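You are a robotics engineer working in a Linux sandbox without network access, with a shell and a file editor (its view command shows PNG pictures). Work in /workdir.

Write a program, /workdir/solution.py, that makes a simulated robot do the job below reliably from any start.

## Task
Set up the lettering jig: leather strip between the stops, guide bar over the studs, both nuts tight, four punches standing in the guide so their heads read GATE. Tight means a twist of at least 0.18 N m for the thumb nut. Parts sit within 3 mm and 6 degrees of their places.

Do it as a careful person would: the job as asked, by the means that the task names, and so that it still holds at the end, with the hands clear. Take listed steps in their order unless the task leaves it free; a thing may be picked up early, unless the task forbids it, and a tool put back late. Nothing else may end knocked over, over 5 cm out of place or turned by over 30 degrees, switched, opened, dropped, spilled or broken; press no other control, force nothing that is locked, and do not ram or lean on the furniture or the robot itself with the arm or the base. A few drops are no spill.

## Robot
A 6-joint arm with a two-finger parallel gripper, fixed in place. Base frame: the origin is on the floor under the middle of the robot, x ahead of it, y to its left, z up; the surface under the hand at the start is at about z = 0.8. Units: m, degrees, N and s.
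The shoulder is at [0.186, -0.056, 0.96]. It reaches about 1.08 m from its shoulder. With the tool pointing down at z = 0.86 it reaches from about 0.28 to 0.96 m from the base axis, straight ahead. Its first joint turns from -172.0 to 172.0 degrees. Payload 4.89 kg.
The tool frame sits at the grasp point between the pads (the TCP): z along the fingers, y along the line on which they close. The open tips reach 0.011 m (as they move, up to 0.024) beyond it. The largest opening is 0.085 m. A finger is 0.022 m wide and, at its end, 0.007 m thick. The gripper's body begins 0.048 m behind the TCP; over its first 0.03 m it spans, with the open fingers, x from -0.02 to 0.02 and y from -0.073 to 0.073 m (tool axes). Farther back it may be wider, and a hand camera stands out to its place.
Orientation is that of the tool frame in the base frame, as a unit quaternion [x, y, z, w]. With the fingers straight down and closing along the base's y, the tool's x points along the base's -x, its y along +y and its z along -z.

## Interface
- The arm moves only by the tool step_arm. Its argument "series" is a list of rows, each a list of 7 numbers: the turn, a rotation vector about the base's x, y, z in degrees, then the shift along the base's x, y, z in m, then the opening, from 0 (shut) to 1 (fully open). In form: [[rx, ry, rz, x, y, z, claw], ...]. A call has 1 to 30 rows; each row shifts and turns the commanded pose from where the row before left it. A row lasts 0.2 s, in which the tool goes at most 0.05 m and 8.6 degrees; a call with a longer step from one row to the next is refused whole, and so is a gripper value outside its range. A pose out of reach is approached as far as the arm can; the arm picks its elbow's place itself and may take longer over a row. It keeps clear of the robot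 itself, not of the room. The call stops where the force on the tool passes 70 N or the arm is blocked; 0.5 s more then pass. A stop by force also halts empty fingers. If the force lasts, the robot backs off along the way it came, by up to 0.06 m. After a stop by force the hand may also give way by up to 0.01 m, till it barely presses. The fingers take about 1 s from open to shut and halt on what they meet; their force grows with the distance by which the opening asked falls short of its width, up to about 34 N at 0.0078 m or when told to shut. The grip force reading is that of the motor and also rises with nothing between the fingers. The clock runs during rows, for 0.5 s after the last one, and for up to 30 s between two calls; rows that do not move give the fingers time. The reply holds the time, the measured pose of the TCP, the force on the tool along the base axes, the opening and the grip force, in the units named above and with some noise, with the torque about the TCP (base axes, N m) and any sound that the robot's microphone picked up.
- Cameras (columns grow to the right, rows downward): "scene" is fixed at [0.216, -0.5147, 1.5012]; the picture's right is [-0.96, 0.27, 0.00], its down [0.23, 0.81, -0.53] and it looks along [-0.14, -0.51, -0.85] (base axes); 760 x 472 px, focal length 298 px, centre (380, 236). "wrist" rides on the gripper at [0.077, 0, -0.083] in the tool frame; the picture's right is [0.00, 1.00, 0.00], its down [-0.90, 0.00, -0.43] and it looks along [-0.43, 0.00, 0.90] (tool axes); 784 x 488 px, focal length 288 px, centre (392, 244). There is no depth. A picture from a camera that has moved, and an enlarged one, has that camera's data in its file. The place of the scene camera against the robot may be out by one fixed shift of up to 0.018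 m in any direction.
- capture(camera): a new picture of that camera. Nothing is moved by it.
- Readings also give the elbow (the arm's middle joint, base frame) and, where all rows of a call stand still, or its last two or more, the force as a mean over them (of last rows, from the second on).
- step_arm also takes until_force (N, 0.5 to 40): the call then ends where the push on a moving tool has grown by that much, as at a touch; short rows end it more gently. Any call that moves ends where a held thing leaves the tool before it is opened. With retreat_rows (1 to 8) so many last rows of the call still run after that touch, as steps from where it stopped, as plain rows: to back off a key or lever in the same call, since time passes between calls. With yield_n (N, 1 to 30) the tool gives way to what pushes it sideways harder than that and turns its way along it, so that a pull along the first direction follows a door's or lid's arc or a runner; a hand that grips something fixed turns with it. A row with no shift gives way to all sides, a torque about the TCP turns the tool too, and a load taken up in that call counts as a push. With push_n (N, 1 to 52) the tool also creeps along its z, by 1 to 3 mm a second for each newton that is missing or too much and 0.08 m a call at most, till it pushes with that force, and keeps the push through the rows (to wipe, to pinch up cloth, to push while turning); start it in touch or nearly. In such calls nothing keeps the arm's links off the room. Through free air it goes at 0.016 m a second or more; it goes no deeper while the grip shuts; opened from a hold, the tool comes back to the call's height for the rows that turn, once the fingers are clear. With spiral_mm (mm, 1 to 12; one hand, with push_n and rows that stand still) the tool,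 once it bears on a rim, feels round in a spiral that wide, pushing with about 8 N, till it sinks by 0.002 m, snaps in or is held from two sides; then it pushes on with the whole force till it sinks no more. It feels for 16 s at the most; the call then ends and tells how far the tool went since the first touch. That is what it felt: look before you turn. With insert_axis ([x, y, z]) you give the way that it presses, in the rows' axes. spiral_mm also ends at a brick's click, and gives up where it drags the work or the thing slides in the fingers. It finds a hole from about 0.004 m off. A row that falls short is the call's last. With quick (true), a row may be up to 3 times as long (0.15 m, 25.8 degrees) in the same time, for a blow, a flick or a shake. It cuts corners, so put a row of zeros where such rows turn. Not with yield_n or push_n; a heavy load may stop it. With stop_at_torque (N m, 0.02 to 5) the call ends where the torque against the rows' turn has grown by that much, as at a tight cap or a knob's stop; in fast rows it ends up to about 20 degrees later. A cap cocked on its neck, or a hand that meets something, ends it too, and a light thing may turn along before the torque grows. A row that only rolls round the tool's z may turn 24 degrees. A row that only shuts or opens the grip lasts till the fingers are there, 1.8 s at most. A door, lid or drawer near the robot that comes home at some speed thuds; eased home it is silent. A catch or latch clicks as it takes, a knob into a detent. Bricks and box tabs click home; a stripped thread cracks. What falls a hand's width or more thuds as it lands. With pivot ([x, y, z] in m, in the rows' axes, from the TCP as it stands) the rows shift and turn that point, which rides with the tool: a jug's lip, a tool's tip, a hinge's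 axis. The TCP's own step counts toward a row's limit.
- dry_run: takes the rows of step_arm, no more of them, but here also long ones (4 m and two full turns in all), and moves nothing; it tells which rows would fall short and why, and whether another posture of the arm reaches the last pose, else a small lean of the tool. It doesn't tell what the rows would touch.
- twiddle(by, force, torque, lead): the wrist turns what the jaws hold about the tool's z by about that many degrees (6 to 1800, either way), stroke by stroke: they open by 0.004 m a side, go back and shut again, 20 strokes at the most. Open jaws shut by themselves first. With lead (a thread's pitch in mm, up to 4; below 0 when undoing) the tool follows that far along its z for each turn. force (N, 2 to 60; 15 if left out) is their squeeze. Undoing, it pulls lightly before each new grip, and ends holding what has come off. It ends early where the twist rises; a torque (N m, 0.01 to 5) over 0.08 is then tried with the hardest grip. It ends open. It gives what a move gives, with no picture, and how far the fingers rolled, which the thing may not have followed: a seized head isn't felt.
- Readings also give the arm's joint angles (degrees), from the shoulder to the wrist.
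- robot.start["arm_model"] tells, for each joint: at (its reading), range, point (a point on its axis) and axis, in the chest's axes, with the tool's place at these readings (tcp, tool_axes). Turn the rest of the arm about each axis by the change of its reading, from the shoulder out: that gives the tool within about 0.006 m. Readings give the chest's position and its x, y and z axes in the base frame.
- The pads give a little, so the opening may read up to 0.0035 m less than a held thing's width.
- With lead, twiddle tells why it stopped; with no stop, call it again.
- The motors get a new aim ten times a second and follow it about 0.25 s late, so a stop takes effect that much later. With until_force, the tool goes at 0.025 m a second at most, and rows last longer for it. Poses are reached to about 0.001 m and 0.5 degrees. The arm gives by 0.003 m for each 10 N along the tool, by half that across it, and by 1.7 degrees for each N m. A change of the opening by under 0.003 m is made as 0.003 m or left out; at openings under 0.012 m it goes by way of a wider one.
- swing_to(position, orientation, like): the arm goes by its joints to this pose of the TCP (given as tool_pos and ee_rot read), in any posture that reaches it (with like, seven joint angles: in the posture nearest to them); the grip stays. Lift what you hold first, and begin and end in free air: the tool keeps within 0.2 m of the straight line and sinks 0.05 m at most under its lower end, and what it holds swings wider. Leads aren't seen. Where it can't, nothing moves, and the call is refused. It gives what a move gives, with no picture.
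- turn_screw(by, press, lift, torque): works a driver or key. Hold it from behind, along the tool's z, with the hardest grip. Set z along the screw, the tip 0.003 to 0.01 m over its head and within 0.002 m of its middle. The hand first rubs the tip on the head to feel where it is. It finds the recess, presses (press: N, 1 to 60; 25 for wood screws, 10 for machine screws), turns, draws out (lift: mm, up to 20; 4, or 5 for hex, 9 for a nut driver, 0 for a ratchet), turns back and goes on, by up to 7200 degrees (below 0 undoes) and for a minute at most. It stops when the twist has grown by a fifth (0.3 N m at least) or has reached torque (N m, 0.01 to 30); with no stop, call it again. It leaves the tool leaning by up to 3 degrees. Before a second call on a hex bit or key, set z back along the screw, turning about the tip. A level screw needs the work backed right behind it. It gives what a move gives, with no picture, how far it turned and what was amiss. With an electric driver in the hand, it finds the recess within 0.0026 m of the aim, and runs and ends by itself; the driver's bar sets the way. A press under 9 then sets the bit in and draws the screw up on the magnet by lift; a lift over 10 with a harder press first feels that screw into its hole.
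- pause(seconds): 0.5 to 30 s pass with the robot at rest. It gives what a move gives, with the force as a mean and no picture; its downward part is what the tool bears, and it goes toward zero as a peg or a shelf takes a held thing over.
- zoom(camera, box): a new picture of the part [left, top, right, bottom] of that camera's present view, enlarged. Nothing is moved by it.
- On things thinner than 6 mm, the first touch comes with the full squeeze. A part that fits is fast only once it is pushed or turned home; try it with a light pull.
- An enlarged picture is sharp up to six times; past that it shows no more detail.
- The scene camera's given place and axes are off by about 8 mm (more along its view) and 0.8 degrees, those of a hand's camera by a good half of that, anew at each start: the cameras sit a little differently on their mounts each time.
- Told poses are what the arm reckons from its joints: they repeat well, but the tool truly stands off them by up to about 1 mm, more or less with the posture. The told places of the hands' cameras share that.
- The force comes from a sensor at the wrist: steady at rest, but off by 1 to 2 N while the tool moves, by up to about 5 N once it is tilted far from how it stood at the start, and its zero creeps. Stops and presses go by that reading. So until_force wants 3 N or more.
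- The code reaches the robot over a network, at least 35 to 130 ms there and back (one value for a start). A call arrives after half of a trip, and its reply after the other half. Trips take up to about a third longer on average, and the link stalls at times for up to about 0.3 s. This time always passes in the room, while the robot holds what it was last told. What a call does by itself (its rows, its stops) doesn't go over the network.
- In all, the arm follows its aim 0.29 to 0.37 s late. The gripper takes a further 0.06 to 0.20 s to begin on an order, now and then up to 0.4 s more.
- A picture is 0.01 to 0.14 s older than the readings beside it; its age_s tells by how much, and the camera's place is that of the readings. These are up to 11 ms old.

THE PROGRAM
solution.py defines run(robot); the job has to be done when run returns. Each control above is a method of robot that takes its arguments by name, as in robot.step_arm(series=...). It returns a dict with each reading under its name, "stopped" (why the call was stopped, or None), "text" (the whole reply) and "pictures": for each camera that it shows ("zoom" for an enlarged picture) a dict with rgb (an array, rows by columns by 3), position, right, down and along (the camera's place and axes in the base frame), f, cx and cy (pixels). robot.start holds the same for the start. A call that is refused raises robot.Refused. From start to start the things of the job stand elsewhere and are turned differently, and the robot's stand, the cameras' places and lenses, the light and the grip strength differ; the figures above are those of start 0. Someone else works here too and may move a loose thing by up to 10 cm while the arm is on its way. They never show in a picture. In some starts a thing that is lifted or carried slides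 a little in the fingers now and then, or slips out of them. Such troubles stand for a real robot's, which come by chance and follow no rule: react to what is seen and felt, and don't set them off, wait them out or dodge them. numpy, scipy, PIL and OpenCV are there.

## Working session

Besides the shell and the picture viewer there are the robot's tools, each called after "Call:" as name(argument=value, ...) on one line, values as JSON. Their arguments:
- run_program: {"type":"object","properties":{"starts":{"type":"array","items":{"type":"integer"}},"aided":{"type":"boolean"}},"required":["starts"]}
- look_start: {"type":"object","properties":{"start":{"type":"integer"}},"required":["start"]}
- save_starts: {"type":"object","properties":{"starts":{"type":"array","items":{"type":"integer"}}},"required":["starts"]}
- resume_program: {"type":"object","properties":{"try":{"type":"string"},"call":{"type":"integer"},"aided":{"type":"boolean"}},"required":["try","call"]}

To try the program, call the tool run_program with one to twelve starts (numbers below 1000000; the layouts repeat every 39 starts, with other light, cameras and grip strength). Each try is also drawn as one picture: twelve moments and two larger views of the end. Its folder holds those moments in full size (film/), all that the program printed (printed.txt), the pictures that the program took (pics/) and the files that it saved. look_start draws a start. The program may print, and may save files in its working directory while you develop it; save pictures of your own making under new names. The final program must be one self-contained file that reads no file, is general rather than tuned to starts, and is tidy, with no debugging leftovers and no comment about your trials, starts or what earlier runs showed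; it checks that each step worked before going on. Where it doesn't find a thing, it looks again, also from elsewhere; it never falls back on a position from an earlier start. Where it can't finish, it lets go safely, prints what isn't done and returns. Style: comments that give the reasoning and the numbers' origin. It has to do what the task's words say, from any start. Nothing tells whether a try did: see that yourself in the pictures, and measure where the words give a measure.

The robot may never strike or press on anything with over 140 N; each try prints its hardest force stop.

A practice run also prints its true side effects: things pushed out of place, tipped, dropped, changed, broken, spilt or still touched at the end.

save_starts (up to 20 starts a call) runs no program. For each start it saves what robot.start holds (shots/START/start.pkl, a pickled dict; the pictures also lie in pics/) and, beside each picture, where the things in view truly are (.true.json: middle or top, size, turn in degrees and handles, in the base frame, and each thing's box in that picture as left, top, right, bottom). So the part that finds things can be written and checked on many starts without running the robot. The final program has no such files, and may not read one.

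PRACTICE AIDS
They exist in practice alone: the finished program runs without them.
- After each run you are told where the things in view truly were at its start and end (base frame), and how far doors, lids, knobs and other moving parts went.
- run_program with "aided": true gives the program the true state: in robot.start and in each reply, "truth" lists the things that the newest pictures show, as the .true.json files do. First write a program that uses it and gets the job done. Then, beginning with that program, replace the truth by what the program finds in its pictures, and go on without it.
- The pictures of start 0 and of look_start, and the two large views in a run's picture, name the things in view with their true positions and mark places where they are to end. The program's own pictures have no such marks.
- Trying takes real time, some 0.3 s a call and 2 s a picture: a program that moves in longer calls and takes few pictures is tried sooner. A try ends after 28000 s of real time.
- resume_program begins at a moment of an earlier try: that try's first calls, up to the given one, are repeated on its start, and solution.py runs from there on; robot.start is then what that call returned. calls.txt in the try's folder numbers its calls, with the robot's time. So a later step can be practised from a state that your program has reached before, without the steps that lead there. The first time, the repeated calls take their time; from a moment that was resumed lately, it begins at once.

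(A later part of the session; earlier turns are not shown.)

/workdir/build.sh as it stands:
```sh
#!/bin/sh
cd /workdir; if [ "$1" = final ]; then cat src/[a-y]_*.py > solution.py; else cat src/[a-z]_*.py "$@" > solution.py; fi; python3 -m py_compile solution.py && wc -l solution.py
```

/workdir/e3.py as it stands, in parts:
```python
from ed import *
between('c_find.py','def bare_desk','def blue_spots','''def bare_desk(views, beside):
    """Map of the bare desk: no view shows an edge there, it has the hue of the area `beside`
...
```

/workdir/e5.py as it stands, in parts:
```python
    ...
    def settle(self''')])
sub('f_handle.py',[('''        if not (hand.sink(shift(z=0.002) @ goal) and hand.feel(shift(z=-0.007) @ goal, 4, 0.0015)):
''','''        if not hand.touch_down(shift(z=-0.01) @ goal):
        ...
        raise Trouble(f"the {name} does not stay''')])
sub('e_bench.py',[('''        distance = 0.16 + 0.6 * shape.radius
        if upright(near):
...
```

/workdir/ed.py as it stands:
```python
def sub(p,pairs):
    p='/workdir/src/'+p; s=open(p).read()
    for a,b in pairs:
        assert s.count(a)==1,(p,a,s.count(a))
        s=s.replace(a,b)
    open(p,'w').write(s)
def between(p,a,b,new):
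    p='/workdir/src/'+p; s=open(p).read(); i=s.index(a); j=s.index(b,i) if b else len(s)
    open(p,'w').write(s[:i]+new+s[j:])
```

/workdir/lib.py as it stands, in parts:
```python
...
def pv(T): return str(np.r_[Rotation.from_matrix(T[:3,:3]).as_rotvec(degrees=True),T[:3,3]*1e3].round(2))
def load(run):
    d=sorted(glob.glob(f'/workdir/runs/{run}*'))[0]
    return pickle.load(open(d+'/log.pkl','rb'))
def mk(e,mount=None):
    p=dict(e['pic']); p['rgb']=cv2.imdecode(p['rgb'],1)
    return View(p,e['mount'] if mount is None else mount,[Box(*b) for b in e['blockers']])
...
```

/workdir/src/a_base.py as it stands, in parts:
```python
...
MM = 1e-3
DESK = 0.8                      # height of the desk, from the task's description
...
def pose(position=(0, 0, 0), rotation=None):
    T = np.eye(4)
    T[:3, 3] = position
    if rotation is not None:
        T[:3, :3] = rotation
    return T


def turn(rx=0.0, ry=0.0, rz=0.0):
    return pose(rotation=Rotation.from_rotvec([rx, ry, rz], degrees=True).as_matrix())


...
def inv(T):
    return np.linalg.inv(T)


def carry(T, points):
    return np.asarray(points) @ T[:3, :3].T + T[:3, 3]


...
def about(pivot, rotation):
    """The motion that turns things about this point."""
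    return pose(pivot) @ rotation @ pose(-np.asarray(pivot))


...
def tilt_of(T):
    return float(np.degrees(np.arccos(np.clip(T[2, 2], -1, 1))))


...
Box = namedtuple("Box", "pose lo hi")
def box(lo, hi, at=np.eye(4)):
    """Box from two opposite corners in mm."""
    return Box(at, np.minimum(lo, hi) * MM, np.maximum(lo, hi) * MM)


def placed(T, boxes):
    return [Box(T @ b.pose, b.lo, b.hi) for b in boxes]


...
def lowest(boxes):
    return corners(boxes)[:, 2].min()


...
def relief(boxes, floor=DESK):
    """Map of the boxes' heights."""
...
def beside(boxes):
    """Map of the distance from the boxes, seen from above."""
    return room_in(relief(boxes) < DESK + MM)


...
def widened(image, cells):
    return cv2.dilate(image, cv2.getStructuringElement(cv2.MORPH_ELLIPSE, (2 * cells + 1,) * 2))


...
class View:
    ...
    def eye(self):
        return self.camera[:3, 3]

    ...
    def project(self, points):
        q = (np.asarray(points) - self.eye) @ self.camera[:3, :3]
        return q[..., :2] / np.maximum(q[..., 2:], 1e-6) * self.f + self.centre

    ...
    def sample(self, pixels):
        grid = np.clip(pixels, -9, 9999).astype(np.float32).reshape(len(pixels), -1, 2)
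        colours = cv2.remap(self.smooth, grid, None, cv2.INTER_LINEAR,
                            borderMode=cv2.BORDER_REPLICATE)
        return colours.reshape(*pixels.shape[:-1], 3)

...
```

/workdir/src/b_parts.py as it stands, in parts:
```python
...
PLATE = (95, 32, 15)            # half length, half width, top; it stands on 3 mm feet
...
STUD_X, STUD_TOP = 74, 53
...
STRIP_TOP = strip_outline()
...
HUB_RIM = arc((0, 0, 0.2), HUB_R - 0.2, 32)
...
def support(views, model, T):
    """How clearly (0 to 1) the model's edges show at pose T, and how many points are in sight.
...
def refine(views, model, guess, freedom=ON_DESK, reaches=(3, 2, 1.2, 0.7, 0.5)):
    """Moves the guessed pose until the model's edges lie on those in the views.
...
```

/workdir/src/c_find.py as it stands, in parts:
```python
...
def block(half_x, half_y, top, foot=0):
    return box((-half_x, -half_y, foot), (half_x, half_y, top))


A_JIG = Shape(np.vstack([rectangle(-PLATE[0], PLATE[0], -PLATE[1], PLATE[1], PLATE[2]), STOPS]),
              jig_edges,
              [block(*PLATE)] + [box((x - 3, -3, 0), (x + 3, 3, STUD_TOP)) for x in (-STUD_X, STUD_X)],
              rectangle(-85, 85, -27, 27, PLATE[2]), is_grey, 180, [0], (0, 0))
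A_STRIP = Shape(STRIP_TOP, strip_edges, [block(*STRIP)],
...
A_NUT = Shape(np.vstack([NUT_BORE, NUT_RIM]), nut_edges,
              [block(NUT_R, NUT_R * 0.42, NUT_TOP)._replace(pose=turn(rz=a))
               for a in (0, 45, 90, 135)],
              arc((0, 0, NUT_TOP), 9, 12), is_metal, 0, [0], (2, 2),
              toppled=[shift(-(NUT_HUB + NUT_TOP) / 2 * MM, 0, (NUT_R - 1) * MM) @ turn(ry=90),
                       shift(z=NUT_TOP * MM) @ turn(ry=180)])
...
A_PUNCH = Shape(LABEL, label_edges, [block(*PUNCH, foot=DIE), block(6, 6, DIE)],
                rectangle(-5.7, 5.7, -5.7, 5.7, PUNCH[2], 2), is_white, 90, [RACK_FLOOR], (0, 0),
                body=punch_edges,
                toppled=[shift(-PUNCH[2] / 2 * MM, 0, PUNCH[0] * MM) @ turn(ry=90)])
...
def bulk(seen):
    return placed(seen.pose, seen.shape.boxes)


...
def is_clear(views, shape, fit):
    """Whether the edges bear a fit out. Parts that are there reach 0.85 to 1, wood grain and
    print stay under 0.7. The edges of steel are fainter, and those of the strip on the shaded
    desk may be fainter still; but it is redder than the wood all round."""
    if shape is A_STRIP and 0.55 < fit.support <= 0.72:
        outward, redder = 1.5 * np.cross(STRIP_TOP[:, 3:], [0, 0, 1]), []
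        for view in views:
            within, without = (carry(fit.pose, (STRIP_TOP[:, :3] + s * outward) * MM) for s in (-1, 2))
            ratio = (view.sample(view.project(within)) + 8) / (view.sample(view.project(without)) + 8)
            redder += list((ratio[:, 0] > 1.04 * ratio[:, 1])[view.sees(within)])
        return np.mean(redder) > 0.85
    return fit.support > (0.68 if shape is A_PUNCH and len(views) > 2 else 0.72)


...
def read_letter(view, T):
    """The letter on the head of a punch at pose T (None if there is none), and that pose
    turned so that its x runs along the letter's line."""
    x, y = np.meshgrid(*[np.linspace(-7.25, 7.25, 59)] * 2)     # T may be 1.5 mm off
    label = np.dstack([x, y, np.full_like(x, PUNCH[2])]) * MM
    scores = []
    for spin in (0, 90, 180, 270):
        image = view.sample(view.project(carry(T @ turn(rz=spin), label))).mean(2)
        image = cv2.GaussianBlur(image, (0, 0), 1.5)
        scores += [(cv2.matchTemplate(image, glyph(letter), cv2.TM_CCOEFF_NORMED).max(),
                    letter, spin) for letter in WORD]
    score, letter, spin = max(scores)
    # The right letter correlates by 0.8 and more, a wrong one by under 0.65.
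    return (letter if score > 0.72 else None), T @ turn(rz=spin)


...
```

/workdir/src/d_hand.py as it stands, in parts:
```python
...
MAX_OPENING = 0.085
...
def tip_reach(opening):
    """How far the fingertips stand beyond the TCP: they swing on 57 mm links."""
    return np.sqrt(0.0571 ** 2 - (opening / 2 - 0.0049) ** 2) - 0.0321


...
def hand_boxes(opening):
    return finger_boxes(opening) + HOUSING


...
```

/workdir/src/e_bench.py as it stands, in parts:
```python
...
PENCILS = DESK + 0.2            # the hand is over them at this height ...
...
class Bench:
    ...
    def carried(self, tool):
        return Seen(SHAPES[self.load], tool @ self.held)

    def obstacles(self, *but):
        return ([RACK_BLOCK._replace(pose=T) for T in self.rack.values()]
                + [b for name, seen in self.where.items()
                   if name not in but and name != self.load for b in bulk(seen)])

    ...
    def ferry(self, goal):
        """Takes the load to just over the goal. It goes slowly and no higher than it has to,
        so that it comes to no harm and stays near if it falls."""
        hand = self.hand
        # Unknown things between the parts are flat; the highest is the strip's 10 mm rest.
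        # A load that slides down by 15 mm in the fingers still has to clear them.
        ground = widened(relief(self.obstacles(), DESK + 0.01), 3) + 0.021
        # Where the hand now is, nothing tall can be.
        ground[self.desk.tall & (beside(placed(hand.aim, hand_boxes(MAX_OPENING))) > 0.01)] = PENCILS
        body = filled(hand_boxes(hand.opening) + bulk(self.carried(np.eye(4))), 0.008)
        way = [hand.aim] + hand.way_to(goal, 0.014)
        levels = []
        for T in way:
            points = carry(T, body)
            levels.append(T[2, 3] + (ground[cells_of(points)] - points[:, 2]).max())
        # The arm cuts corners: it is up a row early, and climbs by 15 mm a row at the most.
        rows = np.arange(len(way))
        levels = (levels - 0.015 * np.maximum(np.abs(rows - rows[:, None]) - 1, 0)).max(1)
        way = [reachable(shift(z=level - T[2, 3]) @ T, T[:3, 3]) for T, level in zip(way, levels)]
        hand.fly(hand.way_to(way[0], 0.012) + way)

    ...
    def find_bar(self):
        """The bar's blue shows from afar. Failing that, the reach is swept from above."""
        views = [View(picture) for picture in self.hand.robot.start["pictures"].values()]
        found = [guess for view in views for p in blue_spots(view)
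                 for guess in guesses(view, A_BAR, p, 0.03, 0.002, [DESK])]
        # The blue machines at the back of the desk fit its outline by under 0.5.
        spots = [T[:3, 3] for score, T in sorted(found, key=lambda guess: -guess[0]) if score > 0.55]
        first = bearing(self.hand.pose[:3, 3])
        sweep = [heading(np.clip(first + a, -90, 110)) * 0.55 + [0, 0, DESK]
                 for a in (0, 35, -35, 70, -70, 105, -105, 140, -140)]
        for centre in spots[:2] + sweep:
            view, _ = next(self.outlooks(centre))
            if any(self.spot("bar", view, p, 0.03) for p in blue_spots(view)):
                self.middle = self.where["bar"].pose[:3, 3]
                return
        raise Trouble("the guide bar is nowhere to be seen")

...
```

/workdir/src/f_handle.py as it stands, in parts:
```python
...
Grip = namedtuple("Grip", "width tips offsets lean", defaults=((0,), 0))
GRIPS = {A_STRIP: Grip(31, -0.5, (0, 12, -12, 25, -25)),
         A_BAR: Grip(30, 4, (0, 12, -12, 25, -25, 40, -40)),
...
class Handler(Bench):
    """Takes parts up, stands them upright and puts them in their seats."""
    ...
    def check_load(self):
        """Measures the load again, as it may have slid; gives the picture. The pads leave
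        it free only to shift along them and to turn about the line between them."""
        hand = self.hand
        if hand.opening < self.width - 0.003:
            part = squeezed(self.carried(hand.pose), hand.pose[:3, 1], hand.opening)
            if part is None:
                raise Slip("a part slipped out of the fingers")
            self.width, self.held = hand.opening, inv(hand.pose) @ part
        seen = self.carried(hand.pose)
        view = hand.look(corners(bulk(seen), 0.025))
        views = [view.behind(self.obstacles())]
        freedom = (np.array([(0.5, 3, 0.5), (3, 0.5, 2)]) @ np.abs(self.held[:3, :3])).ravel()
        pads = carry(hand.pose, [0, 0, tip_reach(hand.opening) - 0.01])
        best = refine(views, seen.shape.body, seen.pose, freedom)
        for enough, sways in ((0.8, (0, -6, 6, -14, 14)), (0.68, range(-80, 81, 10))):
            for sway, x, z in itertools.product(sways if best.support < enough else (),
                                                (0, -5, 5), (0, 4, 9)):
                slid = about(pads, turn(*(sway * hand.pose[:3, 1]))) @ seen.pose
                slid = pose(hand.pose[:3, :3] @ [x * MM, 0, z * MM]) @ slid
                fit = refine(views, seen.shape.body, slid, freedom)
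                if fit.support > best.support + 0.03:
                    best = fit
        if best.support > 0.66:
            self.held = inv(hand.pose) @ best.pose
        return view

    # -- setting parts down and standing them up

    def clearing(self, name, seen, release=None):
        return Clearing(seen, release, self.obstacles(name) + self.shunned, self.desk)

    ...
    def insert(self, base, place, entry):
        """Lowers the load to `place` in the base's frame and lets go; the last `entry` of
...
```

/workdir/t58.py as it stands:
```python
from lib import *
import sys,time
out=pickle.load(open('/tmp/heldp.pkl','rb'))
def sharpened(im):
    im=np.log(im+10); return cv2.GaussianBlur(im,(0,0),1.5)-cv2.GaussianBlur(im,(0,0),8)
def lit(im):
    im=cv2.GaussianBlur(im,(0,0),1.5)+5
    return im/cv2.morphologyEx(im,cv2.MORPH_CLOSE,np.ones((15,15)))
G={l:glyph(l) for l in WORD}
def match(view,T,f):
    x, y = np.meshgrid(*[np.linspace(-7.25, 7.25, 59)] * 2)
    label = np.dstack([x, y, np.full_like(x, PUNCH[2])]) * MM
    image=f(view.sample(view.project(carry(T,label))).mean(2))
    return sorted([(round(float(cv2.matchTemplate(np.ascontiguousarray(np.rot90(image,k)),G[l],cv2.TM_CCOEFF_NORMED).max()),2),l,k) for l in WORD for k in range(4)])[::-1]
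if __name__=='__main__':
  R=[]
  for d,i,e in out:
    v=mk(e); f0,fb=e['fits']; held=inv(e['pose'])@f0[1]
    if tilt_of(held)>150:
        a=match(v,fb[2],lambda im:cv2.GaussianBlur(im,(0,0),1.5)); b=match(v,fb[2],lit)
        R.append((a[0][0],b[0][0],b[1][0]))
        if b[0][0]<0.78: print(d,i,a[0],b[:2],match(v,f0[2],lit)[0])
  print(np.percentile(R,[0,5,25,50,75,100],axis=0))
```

```bash
cd /workdir && cp -r src src_035 && cat > /tmp/e.py <<'E'
import sys; sys.path.insert(0,'/workdir')
from ed import *
sub('c_find.py',[("""        image = cv2.GaussianBlur(image, (0, 0), 1.5)
        scores""","""        image = cv2.GaussianBlur(image, (0, 0), 1.5) + 5
        image /= cv2.morphologyEx(image, cv2.MORPH_CLOSE, np.ones((15, 15)))    # evens out shade
        scores"""),
("""    # The right letter correlates by 0.8 and more, a wrong one by under 0.65.
    return (letter if score > 0.72 else None)""","""    # The right letter correlates by about 0.9, a wrong one by about 0.6.
    return (letter if score > 0.75 else None)""")])
between('f_handle.py',"        pads = carry(hand.pose, [0, 0, tip_reach","        if best.support > 0.66:",'''        pads = carry(hand.pose, [0, 0, tip_reach(hand.opening) - 0.01])
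        head_up = seen.shape is A_PUNCH and tilt_of(self.held) > 150

        def fit_from(T):
            """A punch's edges are easily mistaken for others behind it, but its letter is not."""
            fit = refine(views, seen.shape.body, T, freedom)
            unread = head_up and read_letter(view, fit.pose)[0] != self.load
            return fit._replace(support=fit.support - 0.2 * unread)

        best = fit_from(seen.pose)
        for enough, sways in ((0.8, (0, -6, 6, -14, 14)), (0.68, range(-80, 81, 10))):
            for sway, x, z in itertools.product(sways if best.support < enough else (), (0, -5, 5),
                                                np.arange(0, max(self.bite() / MM, 10), 4.5)):
                slid = pose(hand.pose[:3, :3] @ [x * MM, 0, z * MM]) @ seen.pose
                fit = fit_from(about(pads, turn(*(sway * hand.pose[:3, 1]))) @ slid)
                if fit.support > best.support + 0.03:
                    best = fit
''')
sub('e_bench.py',[('''    def obstacles(self, *but):''','''    def bite(self):
        """How far the load reaches in between the fingers: so far it can slide and still hang."""
        return tip_reach(self.hand.opening) - lowest(bulk(self.carried(np.eye(4))))

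    def obstacles(self, *but):'''),
("""        # A load that slides down by 15 mm in the fingers still has to clear them.
        ground = widened(relief(self.obstacles(), DESK + 0.01), 3) + 0.021
""","""        # A load that slides or sways in the fingers still has to clear them.
        margin = np.clip(self.bite(), 0.017, 0.03) + 0.004
        ground = widened(relief(self.obstacles(), DESK + 0.01), 3) + margin
""")])
E
python3 /tmp/e.py; cat ed.py; sed -n '/def check_load/,/return view/p' src/f_handle.py
cat > t59.py <<'E'
from lib import *
import sys,time,types
out=pickle.load(open('/tmp/heldp.pkl','rb'))
def run1(e,prior=np.eye(4)):
    v=mk(e); f0,fb=e['fits']
    H=Handler.__new__(Handler); H.hand=types.SimpleNamespace(pose=e['pose'],opening=e['opening'],look=lambda p:v)
    H.held=prior@inv(e['pose'])@f0[1]; H.width=e['opening']
    H.load=e.get('name') or read_letter(v,f0[2])[0] or read_letter(v,fb[2])[0] or 'G'
    H.obstacles=lambda *a:[Box(*b) for b in f0[4]]
    t=time.time(); H.check_load(); T=e['pose']@H.held
    err=min([(round(np.linalg.norm(np.array(t['centre'])-carry(T,[0,0,.03]))*1e3,1),t['tilt']) for t in e['truth'] or [] if t['name']=='letter punch'],default=(-1,0))
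    return err,round(tilt_of(T)),pv(turn(rx=180)@H.held),'%.1fs'%(time.time()-t)
for d,i,e in out:
    if (d,i)==('034_start10',97): e['name']='T'
    r=run1(e)
    if r[0][0]>2.5 or abs(min(r[0][1],180-r[0][1])-min(r[1],180-r[1]))>2: print(d,i,*r,'' if tilt_of(inv(e['pose'])@e['fits'][0][1])>150 else 'AUX')
E
python3 t59.py
```

```text
def sub(p,pairs):
    p='/workdir/src/'+p; s=open(p).read()
    for a,b in pairs:
        assert s.count(a)==1,(p,a,s.count(a))
        s=s.replace(a,b)
    open(p,'w').write(s)
def between(p,a,b,new):
    p='/workdir/src/'+p; s=open(p).read(); i=s.index(a); j=s.index(b,i) if b else len(s)
    open(p,'w').write(s[:i]+new+s[j:])
    def check_load(self):
        """Measures the load again, as it may have slid; gives the picture. The pads leave
        it free only to shift along them and to turn about the line between them."""
        hand = self.hand
        if hand.opening < self.width - 0.003:
            part = squeezed(self.carried(hand.pose), hand.pose[:3, 1], hand.opening)
            if part is None:
                raise Slip("a part slipped out of the fingers")
            self.width, self.held = hand.opening, inv(hand.pose) @ part
        seen = self.carried(hand.pose)
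        view = hand.look(corners(bulk(seen), 0.025))
        views = [view.behind(self.obstacles())]
        freedom = (np.array([(0.5, 3, 0.5), (3, 0.5, 2)]) @ np.abs(self.held[:3, :3])).ravel()
        pads = carry(hand.pose, [0, 0, tip_reach(hand.opening) - 0.01])
        head_up = seen.shape is A_PUNCH and tilt_of(self.held) > 150

        def fit_from(T):
            """A punch's edges are easily mistaken for others behind it, but its letter is not."""
            fit = refine(views, seen.shape.body, T, freedom)
            unread = head_up and read_letter(view, fit.pose)[0] != self.load
            return fit._replace(support=fit.support - 0.2 * unread)

        best = fit_from(seen.pose)
        for enough, sways in ((0.8, (0, -6, 6, -14, 14)), (0.68, range(-80, 81, 10))):
            for sway, x, z in itertools.product(sways if best.support < enough else (), (0, -5, 5),
                                                np.arange(0, max(self.bite() / MM, 10), 4.5)):
                slid = pose(hand.pose[:3, :3] @ [x * MM, 0, z * MM]) @ seen.pose
                fit = fit_from(about(pads, turn(*(sway * hand.pose[:3, 1]))) @ slid)
                if fit.support > best.support + 0.03:
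                    best = fit
        if best.support > 0.66:
            self.held = inv(hand.pose) @ best.pose
        return view
030_start54 148 (np.float64(4.8), 0) 3 [  0.01  -2.6    0.01  -2.    -0.07 -58.56] 3.5s 
034_start10 97 (np.float64(24.4), 46) 6 [ -0.36   6.41   0.14  -0.95   1.06 -72.86] 3.5s 
034_start10 98 (np.float64(48.7), 130) 79 [  -0.15 -162.84   -0.04   12.54   -0.08   28.88] 7.0s AUX
034_start10 99 (np.float64(19.0), 130) 54 [  -0.17 -138.25    0.08   13.31   -0.39   -7.  ] 2.7s AUX
034_start10 100 (np.float64(21.7), 87) 98 [  -0.35 -138.52    0.08   14.45   -0.28   -5.29] 0.0s AUX
034_start10 165 (np.float64(2.8), 0) 1 [ -0.17  55.86  -0.22 -27.63   0.43 -46.14] 0.0s AUX
034_start62 97 (np.float64(4.2), 1) 1 [  0.03   0.85   0.     1.6    0.32 -56.38] 0.0s 
034_start64 93 (np.float64(3.5), 1) 3 [  0.04 -12.42  -0.05   5.3   -0.2  -59.32] 3.3s 
035_start10 175 (np.float64(3.0), 90) 89 [  52.58    0.1  -172.05   15.19    0.21  -47.77] 0.0s AUX
035_start10 176 (np.float64(3.4), 2) 2 [  53.43   -0.36 -171.89   15.23    0.53  -47.24] 0.0s AUX
035_start10 217 (np.float64(3.1), 1) 2 [  54.38    0.56 -171.15   14.04    0.21  -47.18] 0.0s AUX
035_start10 247 (np.float64(3.8), 90) 91 [ -0.45  55.81   0.2  -27.89   0.21 -45.51] 0.0s AUX
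035_start10 248 (np.float64(5.0), 1) 0 [ -0.33  56.02   0.09 -28.52   0.04 -46.33] 0.0s AUX
035_start10 278 (np.float64(3.2), 90) 93 [-58.7    1.01 170.13  12.34   0.24 -50.64] 0.0s AUX
035_start10 279 (np.float64(1.0), 3) 0 [-57.9    1.42 170.11  14.36  -0.24 -48.52] 0.0s AUX
035_start127 199 (np.float64(3.1), 89) 90 [ 145.65    0.17 -105.51   27.7     0.04  -14.48] 0.0s AUX
035_start127 205 (np.float64(3.1), 90) 91 [  0.29  56.05  -0.22 -28.28   0.03 -46.52] 0.0s AUX
035_start127 206 (np.float64(7.1), 4) 2 [  0.04  53.93   0.01 -29.07   0.   -51.5 ] 1.6s AUX
035_start127 285 (np.float64(3.7), 90) 91 [ -0.24  55.75   0.13 -26.84   0.16 -45.48] 0.0s AUX
035_start127 286 (np.float64(2.7), 1) 2 [  0.16  56.09  -0.11 -26.51   0.05 -44.24] 0.0s AUX
035_start64 174 (np.float64(2.8), 0) 1 [ -0.44  -1.09   0.01  -1.06   0.39 -56.84] 0.0s 
035_start66 236 (np.float64(3.3), 90) 92 [ -0.01  91.35   0.35 -32.09  -0.28 -19.72] 0.0s AUX
035_start66 247 (np.float64(3.3), 1) 1 [   0.85   -0.36 -179.86   -1.71    0.25  -57.78] 0.0s 
035_start75 141 (np.float64(3.0), 2) 2 [  54.63    1.13 -171.47   16.67    0.05  -49.57] 0.0s AUX
035_start75 182 (np.float64(5.2), 0) 1 [ -0.01  56.11  -0.44 -28.81   0.48 -46.13] 0.0s AUX
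035_start76 118 (np.float64(2.8), 0) 1 [-54.33   0.68 171.4   14.96   0.1  -48.19] 0.0s AUX
035_start76 158 (np.float64(4.3), 90) 91 [ -0.44  56.     0.37 -27.46  -0.12 -45.39] 0.0s AUX
035_start76 159 (np.float64(2.9), 1) 0 [ -0.04  56.05   0.11 -26.85  -0.19 -44.67] 0.0s AUX
035_start76 213 (np.float64(2.7), 90) 91 [  0.09  90.85   0.23 -30.96   0.46 -20.09] 0.0s AUX
035_start76 220 (np.float64(5.3), 90) 91 [  0.19  56.28  -0.14 -28.19   0.22 -46.29] 0.0s AUX
035_start76 221 (np.float64(6.4), 1) 1 [ -0.01  56.72   0.17 -29.23   0.23 -47.47] 0.0s AUX
035_start77 161 (np.float64(10.5), 54) 30 [ -0.75   8.15   0.08 -21.22  -0.2  -48.25] 8.9s AUX
035_start77 252 (np.float64(1.4), 1) 4 [-59.55   1.13 169.7   16.37   0.29 -49.71] 0.0s AUX
035_start93 124 (np.float64(2.8), 1) 1 [  0.12  -0.79   0.04  -0.4    0.04 -57.5 ] 0.0s 
035_start93 208 (np.float64(6.0), 90) 105 [  75.59    0.19 -163.33   18.28   -0.12  -51.89] 2.5s AUX
035_start93 209 (np.float64(2.2), 7) 0 [  64.9     0.15 -167.85   17.23   -0.01  -51.5 ] 0.0s AUX
035_start93 232 (np.float64(3.0), 90) 91 [  0.63  91.52   0.52 -33.77   0.19 -23.08] 0.0s AUX
035_start93 233 (np.float64(6.4), 88) 93 [  0.69  94.9    0.4  -35.23   0.21 -23.46] 0.0s AUX
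```

```bash
cd /workdir && cat > t60.py <<'E'
from t58 import *
R=[];ims=[]
for d in sorted(glob.glob('runs/03[0-5]*')+glob.glob('runs/02[0-9]*')):
    if not os.path.exists(d+'/log.pkl'): continue
    try: L,_=pickle.load(open(d+'/log.pkl','rb'))
    except Exception: continue
    for i,e in enumerate(L):
        F=[f for f in e['fits'] if f[0]=='label_edges']
        if not F: continue
        fb=max(F,key=lambda f:f[3])
        if fb[3]<0.6: continue
        v=mk(e); a=match(v,fb[2],lambda im:cv2.GaussianBlur(im,(0,0),1.5)); b=match(v,fb[2],lit)
        R.append((a[0][0],b[0][0]))
        if (a[0][0]>0.72)!=(b[0][0]>0.75) or (a[0][0]>0.72 and a[0][1:]!=b[0][1:]) or 0.68<b[0][0]<0.82: print(d[5:],i,e['tag'],'%.2f'%fb[3],a[0],b[:2])
R=np.array(R); print(len(R)); print(np.histogram(R[:,0],np.arange(.3,1.01,.05))[0]); print(np.histogram(R[:,1],np.arange(.3,1.01,.05))[0])
E
python3 t60.py | tail -30
```

```text
1496
[   6   11    5    1    1    1    0    0    0    0    0    3    5 1453]
[   5    2    2    2    2    0    1    0    0    0    0    2    4 1455]
```

```bash
cd /workdir && ./build.sh final && awk 'length>100{print FILENAME": "FNR": "$0}' src/[a-y]_*.py; python3 -m pyflakes solution.py 2>&1 | head; python3 - <<'E'
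import ast,re
s=open('/workdir/solution.py').read(); t=ast.parse(s)
names=set()
for n in ast.walk(t):
    if isinstance(n,(ast.FunctionDef,ast.ClassDef)): names.add(n.name)
    if isinstance(n,ast.Name) and isinstance(n.ctx,ast.Store): names.add(n.id)
    if isinstance(n,ast.Attribute) and isinstance(n.ctx,ast.Store): names.add(n.attr)
    if isinstance(n,ast.arg): names.add(n.arg)
print([n for n in names if len(re.findall(r'\b'+n+r'\b',s))<2])
for f in ast.walk(t):
    if isinstance(f,ast.FunctionDef):
        st={n.id for n in ast.walk(f) if isinstance(n,ast.Name) and isinstance(n.ctx,ast.Store)}|{a.arg for a in f.args.args}
        ld={n.id for n in ast.walk(f) if isinstance(n,ast.Name) and isinstance(n.ctx,ast.Load)}
        if st-ld-{'_','self'}: print(f.name,st-ld-{'_','self'})
E
python3 t44.py 2>&1 | tail -5
```

```text
2311 solution.py
src/c_find.py: 76:               [block(*PLATE)] + [box((x - 3, -3, 0), (x + 3, 3, STUD_TOP)) for x in (-STUD_X, STUD_X)],
src/c_find.py: 163:     if shape is A_NUT and T[2, 2] > 0.5 and support(views, lambda _: HUB_RIM, T @ shape.flip)[0] > 0.4:
src/c_find.py: 175:             within, without = (carry(fit.pose, (STRIP_TOP[:, :3] + s * outward) * MM) for s in (-1, 2))
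src/c_find.py: 176:             ratio = (view.sample(view.project(within)) + 8) / (view.sample(view.project(without)) + 8)
src/e_bench.py: 91:         ground[self.desk.tall & (beside(placed(hand.aim, hand_boxes(MAX_OPENING))) > 0.01)] = PENCILS
src/e_bench.py: 268:         spots = [T[:3, 3] for score, T in sorted(found, key=lambda guess: -guess[0]) if score > 0.55]
python3.13: No module named pyflakes
[]
strip_top_edges {'eye'}
label_edges {'eye'}
  let go [418.5 -485.7 831.5 yaw 149.99 tilt 132.00] [411.0 -498.8 805.8 yaw -30.00 tilt 42.00]
  took [411.0 -498.8 828.1 yaw 150.00 tilt 180.00] True
24 bar 2.1s
  took [297.2 -516.9 823.5 yaw -171.79 tilt 180.00] True
24 strip 11.6s
```

```bash
cd /workdir && cat > /tmp/e.py <<'E'
import sys; sys.path.insert(0,'/workdir')
from ed import *
sub('c_find.py',[("""              jig_edges,
              [block(*PLATE)] + [box((x - 3, -3, 0), (x + 3, 3, STUD_TOP)) for x in (-STUD_X, STUD_X)],
""","""              jig_edges, [block(*PLATE)] + [box((x - 3, -3, 0), (x + 3, 3, STUD_TOP))
                                            for x in (-STUD_X, STUD_X)],
"""),
("""    if shape is A_NUT and T[2, 2] > 0.5 and support(views, lambda _: HUB_RIM, T @ shape.flip)[0] > 0.4:
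""","""    if (shape is A_NUT and T[2, 2] > 0.5
            and support(views, lambda _: HUB_RIM, T @ shape.flip)[0] > 0.4):
"""),
("""        for view in views:
            within, without = (carry(fit.pose, (STRIP_TOP[:, :3] + s * outward) * MM) for s in (-1, 2))
            ratio = (view.sample(view.project(within)) + 8) / (view.sample(view.project(without)) + 8)
""","""        within, without = (carry(fit.pose, (STRIP_TOP[:, :3] + s * outward) * MM) for s in (-1, 2))
        for view in views:
            ratio = np.divide(*(view.sample(view.project(rim)) + 8 for rim in (within, without)))
""")])
sub('e_bench.py',[("""        ground[self.desk.tall & (beside(placed(hand.aim, hand_boxes(MAX_OPENING))) > 0.01)] = PENCILS
""","""        elsewhere = beside(placed(hand.aim, hand_boxes(MAX_OPENING))) > 0.01
        ground[self.desk.tall & elsewhere] = PENCILS
"""),
("""        spots = [T[:3, 3] for score, T in sorted(found, key=lambda guess: -guess[0]) if score > 0.55]
""","""        found.sort(key=lambda guess: -guess[0])
        spots = [T[:3, 3] for score, T in found if score > 0.55]
""")])
sub('f_handle.py',[("Grip(31, -0.5, (0, 12, -12, 25, -25))","Grip(31, -0.5, (0, 11, -11, 22, -22))")])
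E
python3 /tmp/e.py; sed -i 's/        # The blue machines at the back of the desk fit its outline by under 0.5.\n//' src/e_bench.py; python3 - <<'E'
import sys; sys.path.insert(0,'/workdir')
from ed import *
sub('e_bench.py',[("""        # The blue machines at the back of the desk fit its outline by under 0.5.
        found.sort(key=lambda guess: -guess[0])
""","""        found.sort(key=lambda guess: -guess[0])
        # The blue machines at the back of the desk fit its outline by under 0.5.
""")])
E
./build.sh; awk 'length>100{print FILENAME": "FNR": "$0}' src/[a-y]_*.py
```

```text
2390 solution.py
```

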